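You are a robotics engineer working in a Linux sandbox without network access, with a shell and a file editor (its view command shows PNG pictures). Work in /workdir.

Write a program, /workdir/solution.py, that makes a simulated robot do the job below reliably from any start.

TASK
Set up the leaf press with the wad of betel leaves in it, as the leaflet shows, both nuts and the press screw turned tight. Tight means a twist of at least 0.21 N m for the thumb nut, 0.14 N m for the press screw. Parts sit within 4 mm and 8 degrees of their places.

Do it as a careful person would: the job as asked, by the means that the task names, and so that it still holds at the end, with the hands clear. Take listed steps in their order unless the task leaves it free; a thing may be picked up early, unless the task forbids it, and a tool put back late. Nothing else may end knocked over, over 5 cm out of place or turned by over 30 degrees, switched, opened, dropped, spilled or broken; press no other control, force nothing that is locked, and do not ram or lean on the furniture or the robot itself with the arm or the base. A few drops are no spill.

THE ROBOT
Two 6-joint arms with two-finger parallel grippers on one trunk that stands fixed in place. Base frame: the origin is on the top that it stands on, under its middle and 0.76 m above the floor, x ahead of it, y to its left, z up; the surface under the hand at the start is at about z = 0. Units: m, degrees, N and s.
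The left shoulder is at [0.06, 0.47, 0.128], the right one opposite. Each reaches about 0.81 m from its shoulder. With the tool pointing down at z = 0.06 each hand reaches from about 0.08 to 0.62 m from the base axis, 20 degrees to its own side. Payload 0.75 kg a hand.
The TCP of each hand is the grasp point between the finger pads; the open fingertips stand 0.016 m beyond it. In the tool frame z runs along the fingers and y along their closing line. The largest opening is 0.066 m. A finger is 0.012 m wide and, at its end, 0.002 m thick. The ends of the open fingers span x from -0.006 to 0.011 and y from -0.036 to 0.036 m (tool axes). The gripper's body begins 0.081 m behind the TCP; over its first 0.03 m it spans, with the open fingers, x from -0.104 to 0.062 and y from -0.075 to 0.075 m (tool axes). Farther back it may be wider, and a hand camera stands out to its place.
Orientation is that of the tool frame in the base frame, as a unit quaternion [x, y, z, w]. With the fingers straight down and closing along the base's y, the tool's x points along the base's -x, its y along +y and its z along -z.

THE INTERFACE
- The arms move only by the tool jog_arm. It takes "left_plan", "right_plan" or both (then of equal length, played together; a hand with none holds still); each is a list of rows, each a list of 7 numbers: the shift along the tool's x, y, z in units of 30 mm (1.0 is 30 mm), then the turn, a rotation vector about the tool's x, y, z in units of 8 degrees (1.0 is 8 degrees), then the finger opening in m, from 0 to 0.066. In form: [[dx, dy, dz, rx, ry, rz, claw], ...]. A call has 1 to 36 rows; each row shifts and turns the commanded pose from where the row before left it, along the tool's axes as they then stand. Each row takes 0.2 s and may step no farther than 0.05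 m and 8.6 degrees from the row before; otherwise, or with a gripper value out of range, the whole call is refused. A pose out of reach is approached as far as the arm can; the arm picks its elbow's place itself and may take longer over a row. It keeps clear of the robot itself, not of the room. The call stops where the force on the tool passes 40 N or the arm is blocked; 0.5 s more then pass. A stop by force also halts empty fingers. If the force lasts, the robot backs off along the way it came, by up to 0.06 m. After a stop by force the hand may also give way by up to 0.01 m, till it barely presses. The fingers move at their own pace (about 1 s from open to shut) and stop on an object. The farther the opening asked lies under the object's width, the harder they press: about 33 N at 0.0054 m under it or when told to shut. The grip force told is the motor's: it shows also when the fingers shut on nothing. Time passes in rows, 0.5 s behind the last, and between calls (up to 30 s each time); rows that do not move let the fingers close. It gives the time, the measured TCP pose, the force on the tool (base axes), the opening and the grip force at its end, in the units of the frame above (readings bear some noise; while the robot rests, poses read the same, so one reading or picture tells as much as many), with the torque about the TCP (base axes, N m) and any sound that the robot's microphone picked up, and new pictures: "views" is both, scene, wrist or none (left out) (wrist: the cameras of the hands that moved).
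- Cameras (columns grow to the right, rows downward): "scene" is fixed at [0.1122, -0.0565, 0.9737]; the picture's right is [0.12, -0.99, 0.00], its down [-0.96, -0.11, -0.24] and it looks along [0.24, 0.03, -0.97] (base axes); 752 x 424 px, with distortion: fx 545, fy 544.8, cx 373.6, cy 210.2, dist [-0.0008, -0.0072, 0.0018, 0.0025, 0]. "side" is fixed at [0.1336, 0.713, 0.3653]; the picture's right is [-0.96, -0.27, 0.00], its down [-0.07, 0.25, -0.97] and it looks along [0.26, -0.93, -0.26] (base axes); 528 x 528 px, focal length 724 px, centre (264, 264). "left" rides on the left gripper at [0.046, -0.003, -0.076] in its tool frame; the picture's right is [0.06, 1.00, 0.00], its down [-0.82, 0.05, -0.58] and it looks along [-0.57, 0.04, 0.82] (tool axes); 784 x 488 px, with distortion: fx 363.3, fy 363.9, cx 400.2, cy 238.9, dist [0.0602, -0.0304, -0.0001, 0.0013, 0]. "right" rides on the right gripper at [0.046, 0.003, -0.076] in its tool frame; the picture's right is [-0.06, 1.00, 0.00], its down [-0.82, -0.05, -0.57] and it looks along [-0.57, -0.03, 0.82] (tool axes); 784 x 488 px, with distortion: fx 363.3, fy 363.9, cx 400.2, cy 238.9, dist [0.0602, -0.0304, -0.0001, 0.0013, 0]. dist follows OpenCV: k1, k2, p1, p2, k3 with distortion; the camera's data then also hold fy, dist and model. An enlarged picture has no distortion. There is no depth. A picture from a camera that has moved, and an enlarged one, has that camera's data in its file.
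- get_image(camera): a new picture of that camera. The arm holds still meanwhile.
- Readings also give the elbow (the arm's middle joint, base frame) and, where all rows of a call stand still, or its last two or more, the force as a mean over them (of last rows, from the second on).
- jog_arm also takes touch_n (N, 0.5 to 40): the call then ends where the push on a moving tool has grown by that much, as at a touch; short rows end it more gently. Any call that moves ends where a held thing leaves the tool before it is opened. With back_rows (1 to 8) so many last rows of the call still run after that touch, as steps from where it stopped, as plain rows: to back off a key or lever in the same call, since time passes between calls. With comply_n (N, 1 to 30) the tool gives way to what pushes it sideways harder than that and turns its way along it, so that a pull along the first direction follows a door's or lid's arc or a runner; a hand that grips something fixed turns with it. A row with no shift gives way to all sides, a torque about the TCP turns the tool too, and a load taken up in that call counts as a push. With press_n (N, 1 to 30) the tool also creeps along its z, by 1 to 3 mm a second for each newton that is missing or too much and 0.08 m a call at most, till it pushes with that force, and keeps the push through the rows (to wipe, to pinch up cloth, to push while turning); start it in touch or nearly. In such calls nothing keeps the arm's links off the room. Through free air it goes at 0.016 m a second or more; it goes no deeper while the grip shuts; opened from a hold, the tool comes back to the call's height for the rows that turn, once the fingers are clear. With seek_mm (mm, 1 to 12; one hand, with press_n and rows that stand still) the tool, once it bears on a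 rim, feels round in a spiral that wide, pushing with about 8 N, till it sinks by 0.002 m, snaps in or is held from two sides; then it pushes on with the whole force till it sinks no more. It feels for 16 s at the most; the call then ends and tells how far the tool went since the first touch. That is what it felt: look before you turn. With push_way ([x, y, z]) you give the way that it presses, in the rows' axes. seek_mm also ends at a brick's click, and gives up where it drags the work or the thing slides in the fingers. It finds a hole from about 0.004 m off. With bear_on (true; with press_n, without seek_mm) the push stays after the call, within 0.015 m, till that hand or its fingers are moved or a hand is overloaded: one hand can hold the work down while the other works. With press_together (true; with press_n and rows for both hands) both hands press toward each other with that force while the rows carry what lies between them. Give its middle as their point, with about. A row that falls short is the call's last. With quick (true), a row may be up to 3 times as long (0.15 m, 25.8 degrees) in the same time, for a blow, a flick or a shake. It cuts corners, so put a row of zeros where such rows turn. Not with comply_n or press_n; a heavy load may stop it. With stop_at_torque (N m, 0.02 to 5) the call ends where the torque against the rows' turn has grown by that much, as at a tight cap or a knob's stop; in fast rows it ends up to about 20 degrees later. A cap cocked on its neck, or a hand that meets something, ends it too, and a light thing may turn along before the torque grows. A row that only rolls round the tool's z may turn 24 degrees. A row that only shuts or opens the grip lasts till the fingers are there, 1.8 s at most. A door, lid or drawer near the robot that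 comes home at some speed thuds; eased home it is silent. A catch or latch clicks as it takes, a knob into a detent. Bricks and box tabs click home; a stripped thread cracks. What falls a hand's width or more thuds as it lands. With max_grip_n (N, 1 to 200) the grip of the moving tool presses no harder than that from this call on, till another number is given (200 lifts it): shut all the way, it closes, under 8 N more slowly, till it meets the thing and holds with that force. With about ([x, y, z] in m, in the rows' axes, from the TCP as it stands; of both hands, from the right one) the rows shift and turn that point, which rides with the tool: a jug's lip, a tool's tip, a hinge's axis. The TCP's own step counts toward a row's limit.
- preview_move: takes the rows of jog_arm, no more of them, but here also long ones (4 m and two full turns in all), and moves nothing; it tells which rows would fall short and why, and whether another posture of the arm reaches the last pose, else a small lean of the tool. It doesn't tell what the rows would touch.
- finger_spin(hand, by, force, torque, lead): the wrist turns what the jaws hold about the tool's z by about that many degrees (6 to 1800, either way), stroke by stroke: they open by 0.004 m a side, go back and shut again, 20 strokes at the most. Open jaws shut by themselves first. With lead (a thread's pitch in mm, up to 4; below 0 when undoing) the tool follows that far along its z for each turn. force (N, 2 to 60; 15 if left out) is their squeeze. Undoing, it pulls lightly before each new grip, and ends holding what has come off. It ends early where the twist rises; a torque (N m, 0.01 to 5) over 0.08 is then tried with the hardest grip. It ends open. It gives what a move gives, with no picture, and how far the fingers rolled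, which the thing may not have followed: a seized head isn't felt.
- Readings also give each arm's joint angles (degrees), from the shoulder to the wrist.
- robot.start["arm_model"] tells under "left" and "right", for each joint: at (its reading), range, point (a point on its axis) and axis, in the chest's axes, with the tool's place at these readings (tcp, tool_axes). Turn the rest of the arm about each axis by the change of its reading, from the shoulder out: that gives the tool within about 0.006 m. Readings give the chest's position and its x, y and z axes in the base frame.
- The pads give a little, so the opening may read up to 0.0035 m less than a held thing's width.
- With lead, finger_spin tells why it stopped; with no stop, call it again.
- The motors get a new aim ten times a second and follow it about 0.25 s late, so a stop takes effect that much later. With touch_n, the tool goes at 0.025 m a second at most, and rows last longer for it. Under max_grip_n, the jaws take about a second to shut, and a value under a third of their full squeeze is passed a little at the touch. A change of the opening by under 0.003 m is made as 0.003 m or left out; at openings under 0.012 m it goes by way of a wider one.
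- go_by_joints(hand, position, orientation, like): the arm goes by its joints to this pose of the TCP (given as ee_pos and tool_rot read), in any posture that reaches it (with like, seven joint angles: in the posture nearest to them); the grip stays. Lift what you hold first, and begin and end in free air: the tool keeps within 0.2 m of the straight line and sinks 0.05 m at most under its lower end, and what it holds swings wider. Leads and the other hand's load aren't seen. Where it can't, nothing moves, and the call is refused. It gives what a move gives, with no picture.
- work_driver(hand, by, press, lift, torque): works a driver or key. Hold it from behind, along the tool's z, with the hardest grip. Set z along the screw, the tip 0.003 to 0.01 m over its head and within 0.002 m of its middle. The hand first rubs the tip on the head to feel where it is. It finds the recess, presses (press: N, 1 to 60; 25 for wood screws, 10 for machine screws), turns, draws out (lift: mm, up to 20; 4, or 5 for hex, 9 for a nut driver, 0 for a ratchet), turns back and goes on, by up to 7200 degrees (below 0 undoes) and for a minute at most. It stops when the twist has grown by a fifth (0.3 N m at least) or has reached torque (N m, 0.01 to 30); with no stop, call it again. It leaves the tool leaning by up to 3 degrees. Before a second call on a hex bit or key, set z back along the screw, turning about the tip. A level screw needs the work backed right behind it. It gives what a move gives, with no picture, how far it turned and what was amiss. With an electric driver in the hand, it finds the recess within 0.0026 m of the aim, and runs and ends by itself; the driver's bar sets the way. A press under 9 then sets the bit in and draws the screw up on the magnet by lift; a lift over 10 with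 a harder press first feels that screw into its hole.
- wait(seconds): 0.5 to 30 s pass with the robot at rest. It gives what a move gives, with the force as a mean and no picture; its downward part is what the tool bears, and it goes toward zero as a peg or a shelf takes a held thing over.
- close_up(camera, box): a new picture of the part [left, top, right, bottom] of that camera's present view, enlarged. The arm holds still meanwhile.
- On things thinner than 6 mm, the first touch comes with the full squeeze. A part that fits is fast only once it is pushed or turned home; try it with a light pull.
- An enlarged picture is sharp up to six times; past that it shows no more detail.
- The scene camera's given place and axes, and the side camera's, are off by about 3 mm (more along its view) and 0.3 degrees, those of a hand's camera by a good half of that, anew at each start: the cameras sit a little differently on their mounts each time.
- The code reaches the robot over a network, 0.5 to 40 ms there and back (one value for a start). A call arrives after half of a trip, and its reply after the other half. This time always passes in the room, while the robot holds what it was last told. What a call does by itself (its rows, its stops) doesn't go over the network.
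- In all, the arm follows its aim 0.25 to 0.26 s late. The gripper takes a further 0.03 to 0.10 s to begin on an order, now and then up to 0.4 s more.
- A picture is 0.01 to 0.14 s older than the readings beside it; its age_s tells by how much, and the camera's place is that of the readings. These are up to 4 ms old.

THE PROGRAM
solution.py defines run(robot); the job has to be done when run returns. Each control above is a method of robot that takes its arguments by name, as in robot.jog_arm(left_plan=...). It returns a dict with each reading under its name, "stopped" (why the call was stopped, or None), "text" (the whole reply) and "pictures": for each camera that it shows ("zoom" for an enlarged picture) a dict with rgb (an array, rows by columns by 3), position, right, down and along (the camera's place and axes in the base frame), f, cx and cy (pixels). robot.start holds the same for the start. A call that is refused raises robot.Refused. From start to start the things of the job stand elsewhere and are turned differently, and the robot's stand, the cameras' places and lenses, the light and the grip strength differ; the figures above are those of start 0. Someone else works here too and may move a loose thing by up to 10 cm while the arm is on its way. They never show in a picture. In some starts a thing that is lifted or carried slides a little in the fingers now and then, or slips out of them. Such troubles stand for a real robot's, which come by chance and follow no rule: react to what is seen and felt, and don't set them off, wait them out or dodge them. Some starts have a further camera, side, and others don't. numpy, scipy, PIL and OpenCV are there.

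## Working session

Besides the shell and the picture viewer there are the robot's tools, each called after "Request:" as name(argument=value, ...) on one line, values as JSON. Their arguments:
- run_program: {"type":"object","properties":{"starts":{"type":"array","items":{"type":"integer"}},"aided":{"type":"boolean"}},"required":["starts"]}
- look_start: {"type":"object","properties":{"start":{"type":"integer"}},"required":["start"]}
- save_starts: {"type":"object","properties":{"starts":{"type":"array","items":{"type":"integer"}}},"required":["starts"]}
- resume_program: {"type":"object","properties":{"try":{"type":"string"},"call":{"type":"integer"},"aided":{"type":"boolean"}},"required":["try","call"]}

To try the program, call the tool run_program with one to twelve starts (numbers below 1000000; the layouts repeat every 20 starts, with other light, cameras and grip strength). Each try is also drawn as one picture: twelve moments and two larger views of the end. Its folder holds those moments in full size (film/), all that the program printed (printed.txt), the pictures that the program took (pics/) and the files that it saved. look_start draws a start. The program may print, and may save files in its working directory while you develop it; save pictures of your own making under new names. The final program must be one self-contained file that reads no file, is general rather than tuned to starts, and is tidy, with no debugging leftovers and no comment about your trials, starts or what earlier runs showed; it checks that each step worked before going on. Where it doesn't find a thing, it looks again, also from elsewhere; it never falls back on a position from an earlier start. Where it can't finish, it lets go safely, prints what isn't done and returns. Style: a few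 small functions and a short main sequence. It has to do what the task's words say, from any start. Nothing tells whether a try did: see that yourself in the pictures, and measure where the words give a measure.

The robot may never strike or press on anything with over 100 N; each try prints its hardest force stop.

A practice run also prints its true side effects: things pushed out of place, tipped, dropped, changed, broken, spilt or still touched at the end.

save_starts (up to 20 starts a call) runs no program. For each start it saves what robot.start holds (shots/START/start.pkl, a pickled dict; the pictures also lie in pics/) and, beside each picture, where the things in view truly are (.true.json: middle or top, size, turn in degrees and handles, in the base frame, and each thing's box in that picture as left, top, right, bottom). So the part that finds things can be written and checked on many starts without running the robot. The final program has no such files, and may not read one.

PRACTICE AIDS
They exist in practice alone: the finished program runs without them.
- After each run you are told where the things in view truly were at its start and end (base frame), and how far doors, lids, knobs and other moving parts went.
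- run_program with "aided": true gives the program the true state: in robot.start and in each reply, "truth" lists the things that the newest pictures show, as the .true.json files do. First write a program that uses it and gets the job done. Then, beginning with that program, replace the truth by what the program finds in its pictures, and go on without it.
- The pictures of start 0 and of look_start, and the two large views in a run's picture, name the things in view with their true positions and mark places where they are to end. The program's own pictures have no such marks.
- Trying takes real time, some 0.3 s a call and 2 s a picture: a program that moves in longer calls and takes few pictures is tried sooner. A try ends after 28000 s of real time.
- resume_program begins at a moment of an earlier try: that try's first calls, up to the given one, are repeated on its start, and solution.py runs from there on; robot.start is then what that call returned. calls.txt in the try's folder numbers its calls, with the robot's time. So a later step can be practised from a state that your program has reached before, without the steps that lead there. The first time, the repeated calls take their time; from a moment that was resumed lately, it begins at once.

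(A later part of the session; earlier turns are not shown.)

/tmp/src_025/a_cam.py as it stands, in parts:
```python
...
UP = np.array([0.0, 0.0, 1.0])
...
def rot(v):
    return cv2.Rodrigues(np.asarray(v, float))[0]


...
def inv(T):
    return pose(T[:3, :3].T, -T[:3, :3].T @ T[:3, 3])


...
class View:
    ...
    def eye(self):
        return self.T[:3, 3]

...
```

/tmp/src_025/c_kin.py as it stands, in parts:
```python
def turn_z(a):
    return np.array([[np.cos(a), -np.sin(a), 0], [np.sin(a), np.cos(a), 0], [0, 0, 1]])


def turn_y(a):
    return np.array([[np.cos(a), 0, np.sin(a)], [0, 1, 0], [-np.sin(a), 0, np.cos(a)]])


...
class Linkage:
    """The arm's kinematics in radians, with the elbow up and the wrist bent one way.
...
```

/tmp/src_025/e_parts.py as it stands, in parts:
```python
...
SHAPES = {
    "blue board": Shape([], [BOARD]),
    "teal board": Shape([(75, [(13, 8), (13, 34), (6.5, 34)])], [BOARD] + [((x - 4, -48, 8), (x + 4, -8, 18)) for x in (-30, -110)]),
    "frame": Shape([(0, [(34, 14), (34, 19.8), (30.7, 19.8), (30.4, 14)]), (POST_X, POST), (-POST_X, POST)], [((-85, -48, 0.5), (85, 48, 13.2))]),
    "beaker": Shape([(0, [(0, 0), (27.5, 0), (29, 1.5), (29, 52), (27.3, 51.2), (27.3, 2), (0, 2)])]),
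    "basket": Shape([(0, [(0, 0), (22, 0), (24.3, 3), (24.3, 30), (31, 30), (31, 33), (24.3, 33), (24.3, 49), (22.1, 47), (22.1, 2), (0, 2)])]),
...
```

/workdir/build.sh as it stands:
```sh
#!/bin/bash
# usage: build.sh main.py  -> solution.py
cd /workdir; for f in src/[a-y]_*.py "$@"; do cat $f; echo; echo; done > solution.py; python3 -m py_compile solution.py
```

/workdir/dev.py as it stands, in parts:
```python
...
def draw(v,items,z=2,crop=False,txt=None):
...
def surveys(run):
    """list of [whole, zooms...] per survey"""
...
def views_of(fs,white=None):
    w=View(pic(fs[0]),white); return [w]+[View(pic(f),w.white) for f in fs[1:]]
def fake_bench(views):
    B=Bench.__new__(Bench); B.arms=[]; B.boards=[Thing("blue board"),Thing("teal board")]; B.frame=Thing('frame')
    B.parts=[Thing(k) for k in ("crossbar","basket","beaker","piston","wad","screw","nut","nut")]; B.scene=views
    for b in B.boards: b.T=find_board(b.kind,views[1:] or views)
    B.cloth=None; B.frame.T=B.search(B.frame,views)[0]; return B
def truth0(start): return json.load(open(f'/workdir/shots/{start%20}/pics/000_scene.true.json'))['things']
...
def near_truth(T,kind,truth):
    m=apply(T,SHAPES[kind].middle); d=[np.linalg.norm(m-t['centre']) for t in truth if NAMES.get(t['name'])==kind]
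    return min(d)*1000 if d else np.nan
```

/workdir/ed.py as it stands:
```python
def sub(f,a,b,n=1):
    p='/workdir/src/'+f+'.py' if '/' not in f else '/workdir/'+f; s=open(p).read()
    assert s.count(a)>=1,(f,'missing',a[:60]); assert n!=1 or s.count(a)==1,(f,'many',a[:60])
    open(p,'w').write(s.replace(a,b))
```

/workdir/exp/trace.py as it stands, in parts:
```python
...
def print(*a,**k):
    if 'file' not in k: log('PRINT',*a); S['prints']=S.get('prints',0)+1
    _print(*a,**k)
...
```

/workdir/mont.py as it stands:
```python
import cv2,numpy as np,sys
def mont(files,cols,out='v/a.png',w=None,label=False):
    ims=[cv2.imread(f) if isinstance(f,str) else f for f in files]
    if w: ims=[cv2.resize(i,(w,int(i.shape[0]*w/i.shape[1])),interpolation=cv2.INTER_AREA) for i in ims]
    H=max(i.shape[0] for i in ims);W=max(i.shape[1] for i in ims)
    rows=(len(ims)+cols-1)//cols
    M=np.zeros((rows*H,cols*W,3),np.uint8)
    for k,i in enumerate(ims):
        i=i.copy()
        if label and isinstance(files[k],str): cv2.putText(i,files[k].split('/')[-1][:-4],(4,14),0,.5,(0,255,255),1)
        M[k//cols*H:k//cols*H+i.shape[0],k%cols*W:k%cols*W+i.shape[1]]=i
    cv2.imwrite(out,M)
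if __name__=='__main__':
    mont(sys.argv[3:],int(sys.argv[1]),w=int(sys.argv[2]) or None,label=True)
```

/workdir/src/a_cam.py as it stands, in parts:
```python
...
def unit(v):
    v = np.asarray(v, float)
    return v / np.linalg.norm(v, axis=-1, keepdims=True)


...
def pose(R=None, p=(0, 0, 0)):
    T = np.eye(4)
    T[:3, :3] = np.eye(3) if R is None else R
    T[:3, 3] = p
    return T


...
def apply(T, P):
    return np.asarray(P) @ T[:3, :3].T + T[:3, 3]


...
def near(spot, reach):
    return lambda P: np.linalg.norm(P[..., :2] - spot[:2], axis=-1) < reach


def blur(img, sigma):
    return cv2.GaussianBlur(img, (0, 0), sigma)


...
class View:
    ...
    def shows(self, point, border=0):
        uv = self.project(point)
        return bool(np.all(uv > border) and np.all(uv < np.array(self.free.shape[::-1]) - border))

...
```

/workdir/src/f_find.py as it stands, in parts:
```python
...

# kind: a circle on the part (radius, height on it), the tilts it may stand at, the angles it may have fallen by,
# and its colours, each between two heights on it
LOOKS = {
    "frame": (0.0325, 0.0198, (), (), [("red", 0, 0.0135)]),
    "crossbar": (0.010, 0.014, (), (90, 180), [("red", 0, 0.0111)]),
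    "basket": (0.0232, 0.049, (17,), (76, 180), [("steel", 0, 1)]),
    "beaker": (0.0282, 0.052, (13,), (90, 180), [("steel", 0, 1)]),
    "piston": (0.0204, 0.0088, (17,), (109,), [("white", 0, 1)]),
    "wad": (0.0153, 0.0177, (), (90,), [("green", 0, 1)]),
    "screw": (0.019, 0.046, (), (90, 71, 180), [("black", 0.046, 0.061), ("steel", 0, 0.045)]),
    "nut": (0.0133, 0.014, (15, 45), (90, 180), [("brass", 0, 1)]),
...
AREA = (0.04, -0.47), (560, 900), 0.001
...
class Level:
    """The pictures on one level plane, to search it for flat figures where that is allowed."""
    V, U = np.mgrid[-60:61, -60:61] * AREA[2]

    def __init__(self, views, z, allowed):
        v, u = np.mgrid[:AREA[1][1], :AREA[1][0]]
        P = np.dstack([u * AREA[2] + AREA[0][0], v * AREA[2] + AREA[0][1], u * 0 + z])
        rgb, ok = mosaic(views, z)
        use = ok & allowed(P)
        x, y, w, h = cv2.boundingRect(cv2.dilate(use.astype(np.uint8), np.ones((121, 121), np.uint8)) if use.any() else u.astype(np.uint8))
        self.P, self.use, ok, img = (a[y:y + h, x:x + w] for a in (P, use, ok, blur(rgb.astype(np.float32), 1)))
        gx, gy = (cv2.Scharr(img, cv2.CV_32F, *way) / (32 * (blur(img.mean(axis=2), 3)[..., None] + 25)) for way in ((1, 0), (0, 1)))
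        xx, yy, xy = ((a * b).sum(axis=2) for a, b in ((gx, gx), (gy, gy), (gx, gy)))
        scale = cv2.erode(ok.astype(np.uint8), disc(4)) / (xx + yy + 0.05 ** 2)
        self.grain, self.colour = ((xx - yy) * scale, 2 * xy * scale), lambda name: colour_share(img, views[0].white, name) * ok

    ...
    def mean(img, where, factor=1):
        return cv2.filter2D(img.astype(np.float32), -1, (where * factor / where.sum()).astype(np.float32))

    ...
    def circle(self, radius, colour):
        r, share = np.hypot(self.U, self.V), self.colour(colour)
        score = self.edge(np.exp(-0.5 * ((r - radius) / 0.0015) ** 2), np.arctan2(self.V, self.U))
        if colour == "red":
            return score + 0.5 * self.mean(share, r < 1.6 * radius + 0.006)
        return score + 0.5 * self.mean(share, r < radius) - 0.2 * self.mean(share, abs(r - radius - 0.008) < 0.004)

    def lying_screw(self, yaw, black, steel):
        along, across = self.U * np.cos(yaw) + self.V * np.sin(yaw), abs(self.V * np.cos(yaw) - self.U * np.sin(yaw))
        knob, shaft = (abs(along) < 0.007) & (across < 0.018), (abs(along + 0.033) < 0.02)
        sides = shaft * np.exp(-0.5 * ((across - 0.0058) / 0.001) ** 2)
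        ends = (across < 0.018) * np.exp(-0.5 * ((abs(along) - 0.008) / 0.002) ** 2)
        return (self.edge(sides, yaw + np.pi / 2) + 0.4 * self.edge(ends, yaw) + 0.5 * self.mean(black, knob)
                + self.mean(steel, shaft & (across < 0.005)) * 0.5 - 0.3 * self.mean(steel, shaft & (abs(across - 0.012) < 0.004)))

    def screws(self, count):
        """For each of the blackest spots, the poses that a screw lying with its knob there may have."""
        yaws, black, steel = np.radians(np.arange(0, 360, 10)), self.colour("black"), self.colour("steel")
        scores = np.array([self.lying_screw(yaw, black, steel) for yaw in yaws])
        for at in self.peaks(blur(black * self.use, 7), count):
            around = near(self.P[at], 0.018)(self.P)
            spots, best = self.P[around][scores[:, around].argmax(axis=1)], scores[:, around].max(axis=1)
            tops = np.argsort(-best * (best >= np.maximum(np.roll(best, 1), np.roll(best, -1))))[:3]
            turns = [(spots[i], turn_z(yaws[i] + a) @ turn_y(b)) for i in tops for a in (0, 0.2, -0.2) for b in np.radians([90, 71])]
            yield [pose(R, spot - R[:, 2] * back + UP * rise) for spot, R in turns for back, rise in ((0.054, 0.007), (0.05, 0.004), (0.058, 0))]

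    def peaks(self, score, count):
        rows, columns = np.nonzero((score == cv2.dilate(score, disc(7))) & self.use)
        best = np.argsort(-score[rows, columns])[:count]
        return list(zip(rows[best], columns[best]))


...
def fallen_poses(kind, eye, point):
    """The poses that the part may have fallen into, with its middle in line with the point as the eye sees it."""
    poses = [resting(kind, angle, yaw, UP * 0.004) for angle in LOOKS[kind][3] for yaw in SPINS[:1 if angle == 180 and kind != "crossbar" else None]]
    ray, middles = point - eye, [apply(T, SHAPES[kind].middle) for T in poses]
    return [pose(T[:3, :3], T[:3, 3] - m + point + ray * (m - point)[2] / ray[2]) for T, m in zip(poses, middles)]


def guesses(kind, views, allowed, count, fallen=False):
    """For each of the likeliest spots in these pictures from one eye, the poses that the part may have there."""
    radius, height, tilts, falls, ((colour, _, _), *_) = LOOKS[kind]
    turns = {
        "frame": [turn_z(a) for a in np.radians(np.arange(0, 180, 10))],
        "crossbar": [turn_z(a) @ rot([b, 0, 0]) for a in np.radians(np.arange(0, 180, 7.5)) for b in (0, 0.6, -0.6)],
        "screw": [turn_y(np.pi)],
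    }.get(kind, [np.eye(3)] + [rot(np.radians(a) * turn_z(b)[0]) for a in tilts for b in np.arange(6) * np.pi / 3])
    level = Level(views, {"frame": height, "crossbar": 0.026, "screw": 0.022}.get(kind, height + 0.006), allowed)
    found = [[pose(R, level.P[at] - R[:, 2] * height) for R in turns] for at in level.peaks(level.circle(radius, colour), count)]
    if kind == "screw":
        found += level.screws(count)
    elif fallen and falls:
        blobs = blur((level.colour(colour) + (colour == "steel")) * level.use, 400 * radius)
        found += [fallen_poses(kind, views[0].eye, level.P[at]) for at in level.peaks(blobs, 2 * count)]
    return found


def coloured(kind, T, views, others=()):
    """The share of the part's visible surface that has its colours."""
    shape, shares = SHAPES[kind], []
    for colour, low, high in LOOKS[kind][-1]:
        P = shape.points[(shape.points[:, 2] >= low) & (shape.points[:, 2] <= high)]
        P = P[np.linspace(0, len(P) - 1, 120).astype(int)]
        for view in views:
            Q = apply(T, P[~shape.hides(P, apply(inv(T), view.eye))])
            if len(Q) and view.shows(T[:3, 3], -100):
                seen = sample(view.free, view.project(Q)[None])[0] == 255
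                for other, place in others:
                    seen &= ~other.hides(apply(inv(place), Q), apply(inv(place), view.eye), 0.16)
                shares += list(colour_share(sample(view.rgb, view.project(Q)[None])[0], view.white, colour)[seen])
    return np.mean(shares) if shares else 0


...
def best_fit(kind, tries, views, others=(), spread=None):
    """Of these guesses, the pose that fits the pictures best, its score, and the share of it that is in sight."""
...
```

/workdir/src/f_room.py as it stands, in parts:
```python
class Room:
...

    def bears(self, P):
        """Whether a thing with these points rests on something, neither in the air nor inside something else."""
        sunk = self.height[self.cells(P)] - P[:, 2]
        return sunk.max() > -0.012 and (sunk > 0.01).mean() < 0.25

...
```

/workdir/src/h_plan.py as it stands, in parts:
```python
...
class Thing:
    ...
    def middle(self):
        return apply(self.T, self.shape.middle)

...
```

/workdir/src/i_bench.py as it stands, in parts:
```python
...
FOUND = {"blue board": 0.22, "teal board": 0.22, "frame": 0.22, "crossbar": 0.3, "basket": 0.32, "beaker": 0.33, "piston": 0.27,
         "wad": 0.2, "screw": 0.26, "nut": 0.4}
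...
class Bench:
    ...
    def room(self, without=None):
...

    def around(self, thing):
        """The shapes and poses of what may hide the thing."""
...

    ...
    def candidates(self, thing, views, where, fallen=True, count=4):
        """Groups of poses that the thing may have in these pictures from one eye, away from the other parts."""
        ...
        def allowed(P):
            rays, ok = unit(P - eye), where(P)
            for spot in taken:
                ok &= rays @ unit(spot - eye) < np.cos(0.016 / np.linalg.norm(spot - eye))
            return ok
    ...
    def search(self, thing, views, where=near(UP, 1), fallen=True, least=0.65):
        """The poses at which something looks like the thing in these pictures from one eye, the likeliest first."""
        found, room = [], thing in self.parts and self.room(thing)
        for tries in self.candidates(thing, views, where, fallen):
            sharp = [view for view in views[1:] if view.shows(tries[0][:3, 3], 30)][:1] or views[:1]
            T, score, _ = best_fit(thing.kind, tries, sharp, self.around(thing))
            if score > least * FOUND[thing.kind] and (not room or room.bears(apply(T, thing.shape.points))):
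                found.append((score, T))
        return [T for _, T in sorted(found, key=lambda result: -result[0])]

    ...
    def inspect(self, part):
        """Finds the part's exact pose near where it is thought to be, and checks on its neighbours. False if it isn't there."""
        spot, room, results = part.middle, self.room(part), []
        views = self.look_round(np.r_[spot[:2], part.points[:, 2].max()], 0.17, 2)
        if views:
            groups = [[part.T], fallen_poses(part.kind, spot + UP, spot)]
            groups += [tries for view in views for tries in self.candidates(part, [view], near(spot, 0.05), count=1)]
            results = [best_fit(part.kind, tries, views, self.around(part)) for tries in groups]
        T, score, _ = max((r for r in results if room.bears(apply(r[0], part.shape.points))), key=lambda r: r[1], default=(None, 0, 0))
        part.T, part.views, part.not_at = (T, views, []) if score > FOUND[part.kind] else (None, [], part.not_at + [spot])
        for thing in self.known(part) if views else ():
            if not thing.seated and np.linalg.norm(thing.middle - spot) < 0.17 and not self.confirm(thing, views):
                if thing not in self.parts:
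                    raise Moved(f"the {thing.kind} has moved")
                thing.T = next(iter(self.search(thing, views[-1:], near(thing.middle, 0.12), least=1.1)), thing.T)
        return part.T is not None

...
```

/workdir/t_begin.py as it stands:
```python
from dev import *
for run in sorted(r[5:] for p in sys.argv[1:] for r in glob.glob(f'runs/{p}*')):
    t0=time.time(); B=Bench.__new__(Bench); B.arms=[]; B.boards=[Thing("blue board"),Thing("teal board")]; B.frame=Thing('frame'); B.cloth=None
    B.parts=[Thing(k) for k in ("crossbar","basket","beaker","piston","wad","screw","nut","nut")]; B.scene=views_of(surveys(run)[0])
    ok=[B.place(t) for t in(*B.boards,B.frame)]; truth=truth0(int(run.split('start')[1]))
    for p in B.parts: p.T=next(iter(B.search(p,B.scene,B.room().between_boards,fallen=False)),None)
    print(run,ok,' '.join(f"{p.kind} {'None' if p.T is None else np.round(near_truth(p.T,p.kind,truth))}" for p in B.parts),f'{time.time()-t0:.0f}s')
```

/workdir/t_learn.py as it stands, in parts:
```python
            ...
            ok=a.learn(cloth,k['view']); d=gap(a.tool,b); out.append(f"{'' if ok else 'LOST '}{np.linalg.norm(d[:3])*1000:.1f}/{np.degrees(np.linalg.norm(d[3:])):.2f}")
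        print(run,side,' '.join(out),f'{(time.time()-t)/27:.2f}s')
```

View /workdir/v/a.png

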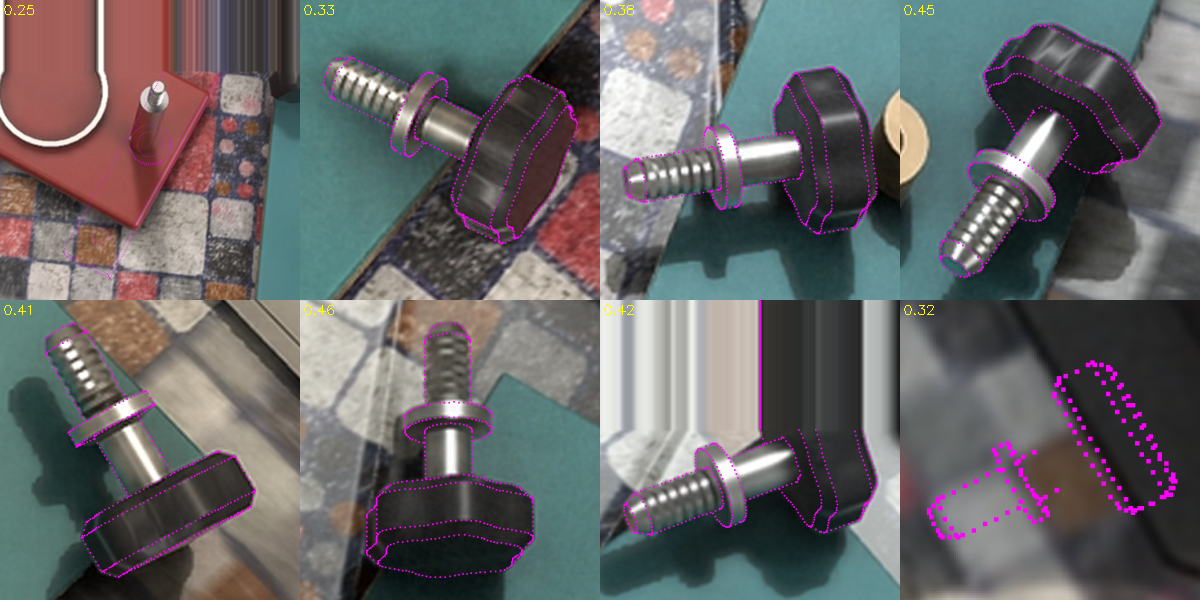

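```bash
cd /workdir && ./py - <<'E'
from ed import sub
s=open('src/f_find.py').read()
a=s.index('def guesses'); b=s.index('def coloured')
s=s[:a]+'''def guesses(kind, views, allowed, count, fallen=False):
    """For each of the likeliest spots in these pictures from one eye, the poses that the part may have there."""
    radius, height, tilts, _, ((colour, _, _), *_) = LOOKS[kind]
    level = Level(views, height + 0.006, allowed)
    if colour == "red":
        return list(level.slabs(kind, count))
    turns = [np.eye(3)] + [rot(np.radians(a) * turn_z(b)[0]) for a in tilts for b in np.arange(6) * np.pi / 3]
    if kind == "screw":
        turns, height = [turn_y(np.pi)], 2 * SHAPES[kind].middle[2] - height
    found = [[pose(R, level.P[at] - R[:, 2] * height) for R in turns] for at in level.peaks(level.circle(radius, colour), count)]
    if kind == "screw":
        found += level.screws(count)
    elif fallen:
        blobs = blur((level.colour(colour) + (colour == "steel")) * level.use, 400 * radius)
        found += [fallen_poses(kind, views[0].eye, level.P[at]) for at in level.peaks(blobs, 2 * count)]
    return found


'''+s[b:]
open('src/f_find.py','w').write(s)
sub('f_find','"frame": (0.0325, 0.0198, (), (), ','"frame": (0, 0.007, (0,), (), ')
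sub('f_find','"crossbar": (0.010, 0.014, (), (90, 180), ','"crossbar": (0, 0.016, (0, 30, -30, 55, -55, 90, -90, 180), (90, 180), ')
sub('f_find','"screw": (0.019, 0.046, ','"screw": (0.019, 0.016, ')
sub('f_find','V, U = np.mgrid[-60:61, -60:61] * AREA[2]','V, U = np.mgrid[-110:111, -110:111] * AREA[2]')
sub('f_find','np.ones((121, 121), np.uint8)','np.ones(self.U.shape, np.uint8)')
sub('f_find','''        if colour == "red":
            return score + 0.5 * self.mean(share, r < 1.6 * radius + 0.006)
''','')
sub('f_find','''    def lying_screw(self, yaw, black, steel):
        along, across = self.U * np.cos(yaw) + self.V * np.sin(yaw), abs(self.V * np.cos(yaw) - self.U * np.sin(yaw))
''','''    def turned(self, yaw):
        return self.U * np.cos(yaw) + self.V * np.sin(yaw), abs(self.V * np.cos(yaw) - self.U * np.sin(yaw))

    def slabs(self, kind, count):
        """For each of the spots where a red rectangle of its size lies, the poses that the frame or the crossbar may have there."""
        red, yaws, half = self.colour("red"), np.radians(np.arange(0, 180, 5)), SHAPES[kind].boxes[0, 1]
        outside = [np.maximum(abs(along) - half[0], across - half[1]) for along, across in map(self.turned, yaws)]
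        scores = np.array([self.mean(red, (by < 0) & (by > -0.02)) - 0.7 * self.mean(red, abs(by - 0.006) < 0.005) for by in outside])
        for at in self.peaks(scores.max(axis=0), count):
            turns = [turn_z(yaws[scores[:, at[0], at[1]].argmax()]) @ rot([np.radians(roll), 0, 0]) for roll in LOOKS[kind][2]]
            yield [pose(R, self.P[at] - R @ (x, y, half[2] / 2) - UP * half[2] / 2) for R in turns for x in (0, 0.006, -0.006) for y in (0, 0.004, -0.004)]

    def lying_screw(self, yaw, black, steel):
        along, across = self.turned(yaw)
''')
sub('f_find','''# kind: a circle on the part (radius, height on it), the tilts''','''# kind: the radius of the circle that it shows from above and the height of that, the tilts''')
sub('i_bench','''            sharp = [view for view in views[1:] if view.shows(tries[0][:3, 3], 30)][:1] or views[:1]
            T, score, _ = best_fit(thing.kind, tries, sharp, self.around(thing))
''','''            sharp = [view for view in views[1:] if view.shows(apply(tries[0], thing.shape.middle), 30)][:1]
            T, score, _ = best_fit(thing.kind, tries, sharp or views[:1], self.around(thing))
            score *= 0.7 if views[1:] and not sharp else 1
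''')
E
cat > t_tmp.py <<'E'
from dev import *
ims=[]
for run,kind in [(r,k) for r in('025_start37','023_start24','023_start27') for k in (0,-1)]+[(r,5) for r in('025_start36',)]+[('025_start22',-2),('025_start20',-2)]:
    B=fake_bench(views_of(surveys(run)[0])); truth=truth0(int(run[-2:])); sc=B.parts[kind] if kind>=0 else B.frame
    if kind==-2: B.scene=views_of(surveys(run)[-1],B.scene[0].white)
    R=[]; t=time.time()
    for tries in B.candidates(sc,B.scene,B.room().between_boards if kind>=0 else near(UP,1),False):
        sharp=[v for v in B.scene[1:] if v.shows(apply(tries[0],sc.shape.middle),30)][:1]
        T,s,_=best_fit(sc.kind,tries,sharp or B.scene[:1],B.around(sc)); R.append((s*(1 if sharp else .7),T,(sharp or B.scene)[0]))
    print(run,sc.kind,[(round(float(s),2),round(near_truth(T,sc.kind,truth))) for s,T,v in R],f'{time.time()-t:.0f}s')
    R.sort(key=lambda r:-r[0])
    for s,T,v in R[:1]: ims.append(draw(v,[(sc.shape,T)],z=2,crop=300,txt=f'{s:.2f}'))
    if kind==5: T=pose(turn_y(np.pi),(.408,-.194,.062)); ims.append(draw([v for v in B.scene[1:] if v.shows(T[:3,3],30)][0],[(sc.shape,T)],z=3,crop=300))
mont(ims,5)
E
./py t_tmp.py
```

```text
025_start37 crossbar [(0.49, 8), (0.55, 266), (0.34, 37), (0.1, 318)] 5s
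025_start37 frame [(0.53, 8), (0.06, 340), (0.16, 39), (0.06, 352)] 2s
023_start24 crossbar [(0.57, 5), (0.31, 30), (0.54, 237), (0.47, 218)] 5s
023_start24 frame [(0.46, 3), (0.21, 17), (0.08, 31), (0.06, 356)] 3s
023_start27 crossbar [(0.52, 7), (0.51, 240), (0.59, 230), (0.52, 279)] 5s
023_start27 frame [(0.52, 6), (0.07, 24), (0.12, 54), (0.17, 57)] 3s
025_start36 screw [(0.11, 329), (0.17, 234), (0.15, 226), (0.16, 315), (0.24, 50), (0.31, 357), (0.14, 336), (0.23, 379)] 11s
025_start22 frame [(0.32, 4), (0.08, 275), (0.08, 299), (0.13, 24)] 3s
025_start20 frame [(0.4, 10), (0.18, 30), (0.07, 333), (0.12, 313)] 3s
```

View /workdir/v/a.png

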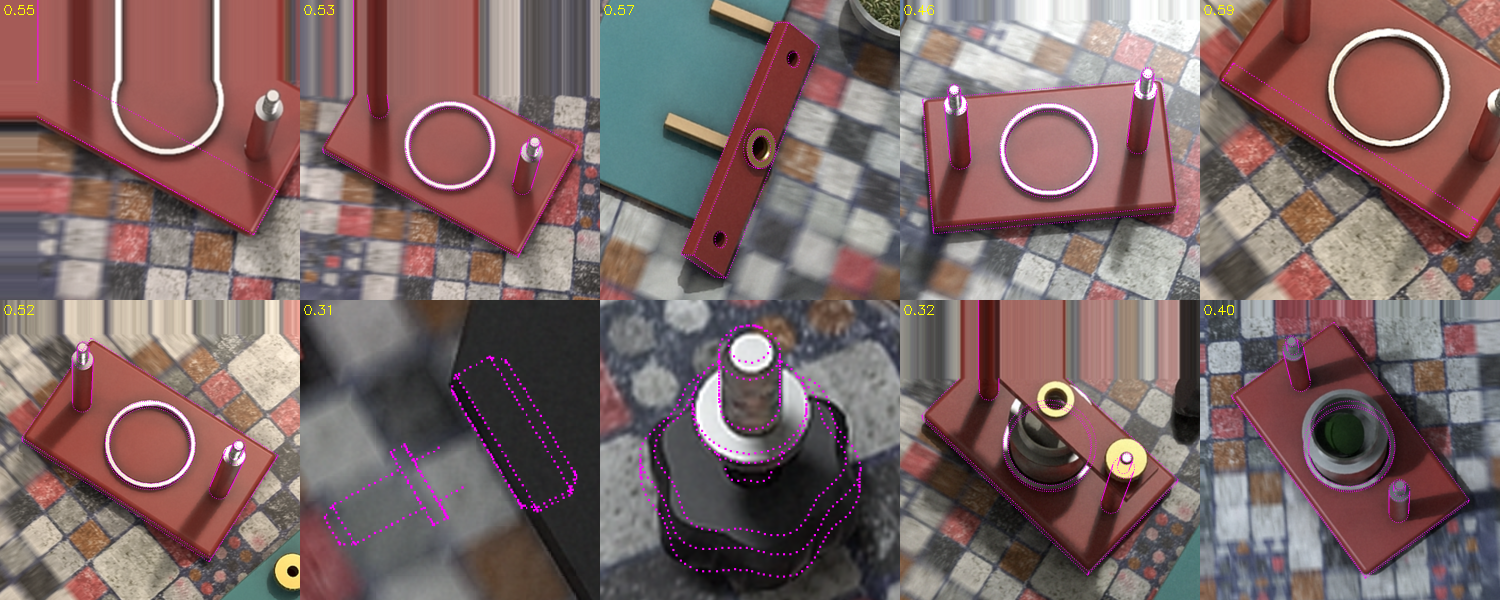

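```bash
cd /workdir && ./py - <<'E'
from ed import sub
sub('f_find','''    turns = [np.eye(3)] + [rot(np.radians(a) * turn_z(b)[0]) for a in tilts for b in np.arange(6) * np.pi / 3]
    if kind == "screw":
        turns, height = [turn_y(np.pi)], 2 * SHAPES[kind].middle[2] - height
''','''    if colour == "black":
        return list(level.screws(count))
    turns = [np.eye(3)] + [rot(np.radians(a) * turn_z(b)[0]) for a in tilts for b in np.arange(6) * np.pi / 3]
''')
sub('f_find','''    if kind == "screw":
        found += level.screws(count)
    elif fallen:
''','''    if fallen:
''')
sub('f_find','''(0.058, 0))]
''','''(0.058, 0))]
            yield [pose(turn_y(np.pi), self.P[at] + (x, y, 0.044)) for x in np.linspace(-0.012, 0.012, 5) for y in np.linspace(-0.012, 0.012, 5)]
''')
sub('f_find','the poses that a screw lying with its knob there may have.','the poses that a screw with its knob there may have: lying, and on its head.')
sub('i_bench','''            rays, ok = unit(P - eye), where(P)
''','''            rays, ok = unit(P - eye), where(P) & ~np.any([near(arm.told.shoulder, 0.14)(P) for arm in self.arms], axis=0)
''')
sub('i_bench','''            sharp = [view for view in views[1:] if view.shows(apply(tries[0], thing.shape.middle), 30)][:1]
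            T, score, _ = best_fit(thing.kind, tries, sharp or views[:1], self.around(thing))
            score *= 0.7 if views[1:] and not sharp else 1
''','''            middle = apply(tries[0], thing.shape.middle)
            sharp = [view for border in (120, 60, 20) for view in views[1:] if view.shows(middle, border)][:1]
            T, score, sight = best_fit(thing.kind, tries, sharp or views[:1], self.around(thing))
            score *= min(1, sight / 0.6) * (0.7 if views[1:] and not sharp else 1)
''')
sub('./t_begin.py','B.arms=[];','B.arms=fake_arms();')
sub('./dev.py','B.arms=[];','B.arms=fake_arms();')
sub('./t_begin.py',"for p in B.parts: p.T=next(iter(B.search(p,B.scene,B.room().between_boards,fallen=False)),None)","""out=[]
    for p in B.parts:
        L.clear(); p.T=next(iter(B.search(p,B.scene,B.room().between_boards,fallen=False)),None)
        good=[s for s,T in L if near_truth(T,p.kind,truth)<20]; bad=[s for s,T in L if not near_truth(T,p.kind,truth)<45]
        out.append(f"{p.kind[:3]} {'None' if p.T is None else np.round(near_truth(p.T,p.kind,truth))} {max(good,default=0):.2f}/{max(bad,default=0):.2f}")""")
sub('./t_begin.py',"""' '.join(f"{p.kind} {'None' if p.T is None else np.round(near_truth(p.T,p.kind,truth))}" for p in B.parts)""","' '.join(out)")
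sub('./t_begin.py',"for run in sorted","""import dev; L=[]; _bf=best_fit
def bf(*a,**k):
    r=_bf(*a,**k); L.append((r[1]*min(1,r[2]/.6),r[0])); return r
dev.best_fit=bf
for run in sorted""")
E
cat >> dev.py <<'E'
def fake_arms():
    class A: held=None
    out=[A(),A()]
    for a,y in zip(out,(.47,-.47)): a.told=Linkage(np.array([.06,y,.128]))
    return out
E
./py t_begin.py 023 025
```

```text
023_start21 [True, True, True] cro 11.0 0.72/0.50 bas 9.0 0.66/0.30 bea 14.0 0.61/0.24 pis 10.0 0.65/0.15 wad 9.0 0.41/0.14 scr 11.0 0.33/0.19 nut 10.0 0.76/0.25 nut 12.0 0.65/0.25 37s
023_start23 [True, True, True] cro 10.0 0.74/0.23 bas 6.0 0.61/0.29 bea 5.0 0.61/0.45 pis 9.0 0.62/0.22 wad 6.0 0.31/0.12 scr 2.0 0.39/0.19 nut 4.0 0.74/0.28 nut 6.0 0.72/0.28 36s
023_start24 [True, True, True] cro 5.0 0.57/0.55 bas 5.0 0.66/0.25 bea 7.0 0.59/0.37 pis 6.0 0.58/0.22 wad 4.0 0.24/0.11 scr 7.0 0.45/0.15 nut 6.0 0.78/0.17 nut 3.0 0.70/0.25 36s
023_start25 [True, True, True] cro 10.0 0.76/0.44 bas 10.0 0.78/0.21 bea 6.0 0.55/0.24 pis 11.0 0.54/0.23 wad 11.0 0.36/0.14 scr 11.0 0.41/0.17 nut 9.0 0.85/0.31 nut 9.0 0.83/0.31 37s
023_start27 [True, True, True] cro 230.0 0.52/0.59 bas 9.0 0.68/0.22 bea 8.0 0.55/0.33 pis 9.0 0.55/0.21 wad 9.0 0.40/0.14 scr 5.0 0.41/0.19 nut 8.0 0.85/0.31 nut 10.0 0.84/0.31 36s
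023_start28 [True, True, True] cro 9.0 0.57/0.52 bas 9.0 0.68/0.27 bea 10.0 0.60/0.38 pis 8.0 0.54/0.20 wad 4.0 0.22/0.11 scr 7.0 0.44/0.22 nut 3.0 0.80/0.25 nut 2.0 0.79/0.28 35s
025_start20 [True, True, True] cro 19.0 0.64/0.48 bas 11.0 0.75/0.29 bea 11.0 0.50/0.30 pis 11.0 0.53/0.27 wad 11.0 0.24/0.12 scr 10.0 0.43/0.23 nut 10.0 0.77/0.31 nut 10.0 0.75/0.31 34s
025_start22 [True, True, True] cro 11.0 0.70/0.56 bas 7.0 0.65/0.29 bea 5.0 0.49/0.37 pis 7.0 0.56/0.22 wad 5.0 0.32/0.13 scr 16.0 0.46/0.20 nut 5.0 0.84/0.27 nut 8.0 0.75/0.30 36s
025_start26 [True, True, True] cro 8.0 0.61/0.48 bas 2.0 0.56/0.23 bea 5.0 0.55/0.30 pis 4.0 0.56/0.25 wad 3.0 0.30/0.08 scr 7.0 0.45/0.19 nut 8.0 0.67/0.30 nut 5.0 0.64/0.30 37s
025_start33 [True, True, True] cro 8.0 0.63/0.39 bas 6.0 0.76/0.30 bea 11.0 0.61/0.28 pis 7.0 0.57/0.25 wad 6.0 0.32/0.12 scr 9.0 0.32/0.21 nut 9.0 0.76/0.30 nut 7.0 0.60/0.30 34s
025_start36 [True, True, True] cro 13.0 0.70/0.58 bas 9.0 0.64/0.26 bea 12.0 0.66/0.33 pis 10.0 0.59/0.21 wad 6.0 0.16/0.13 scr 5.0 0.34/0.24 nut 6.0 0.85/0.31 nut 8.0 0.70/0.31 36s
025_start37 [True, True, True] cro 266.0 0.49/0.51 bas 6.0 0.75/0.29 bea 7.0 0.61/0.24 pis 10.0 0.65/0.26 wad 8.0 0.32/0.10 scr 8.0 0.43/0.17 nut 7.0 0.79/0.28 nut 7.0 0.68/0.28 36s
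```

```bash
cd /workdir && ./py - <<'E'
from ed import sub
sub('i_bench','''            for spot in taken:
''','''            if thing.kind == "crossbar":
                ok &= (abs(apply(inv(self.frame.T), P)[..., :2]) > self.frame.shape.boxes[0, 1, :2]).any(axis=-1)
            for spot in taken:
''')
sub('f_room','def bears(self, P):','def bears(self, P, slack):')
sub('f_room','return sunk.max() > -0.012 and (sunk > 0.01).mean() < 0.25','return sunk.max() > -slack and (sunk > slack).mean() < 0.25')
sub('i_bench','room.bears(apply(T, thing.shape.points))','room.bears(apply(T, thing.shape.points), 0.012)')
sub('i_bench','room.bears(apply(r[0], part.shape.points))','room.bears(apply(r[0], part.shape.points), 0.007)')
sub('i_bench','''            if score > least * FOUND[thing.kind] and''','''            if score > least * FOUND[thing.kind] and''')
E
./py t_begin.py 023_start27 025_start3 025_start22| cut -c1-100; ./build.sh exp/trace.py
```

```text
023_start27 [True, True, True] cro 7.0 0.52/0.22 bas 9.0 0.68/0.22 bea 8.0 0.55/0.33 pis 9.0 0.55/0.
025_start22 [True, True, True] cro 11.0 0.70/0.25 bas 7.0 0.65/0.29 bea 5.0 0.49/0.37 pis 7.0 0.56/0
025_start33 [True, True, True] cro 8.0 0.63/0.26 bas 6.0 0.76/0.30 bea 11.0 0.61/0.28 pis 7.0 0.57/0
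025_start36 [True, True, True] cro 13.0 0.70/0.31 bas 9.0 0.64/0.26 bea 12.0 0.66/0.33 pis 10.0 0.59
025_start37 [True, True, True] cro 8.0 0.49/0.21 bas 6.0 0.75/0.29 bea 7.0 0.61/0.29 pis 10.0 0.65/0
```

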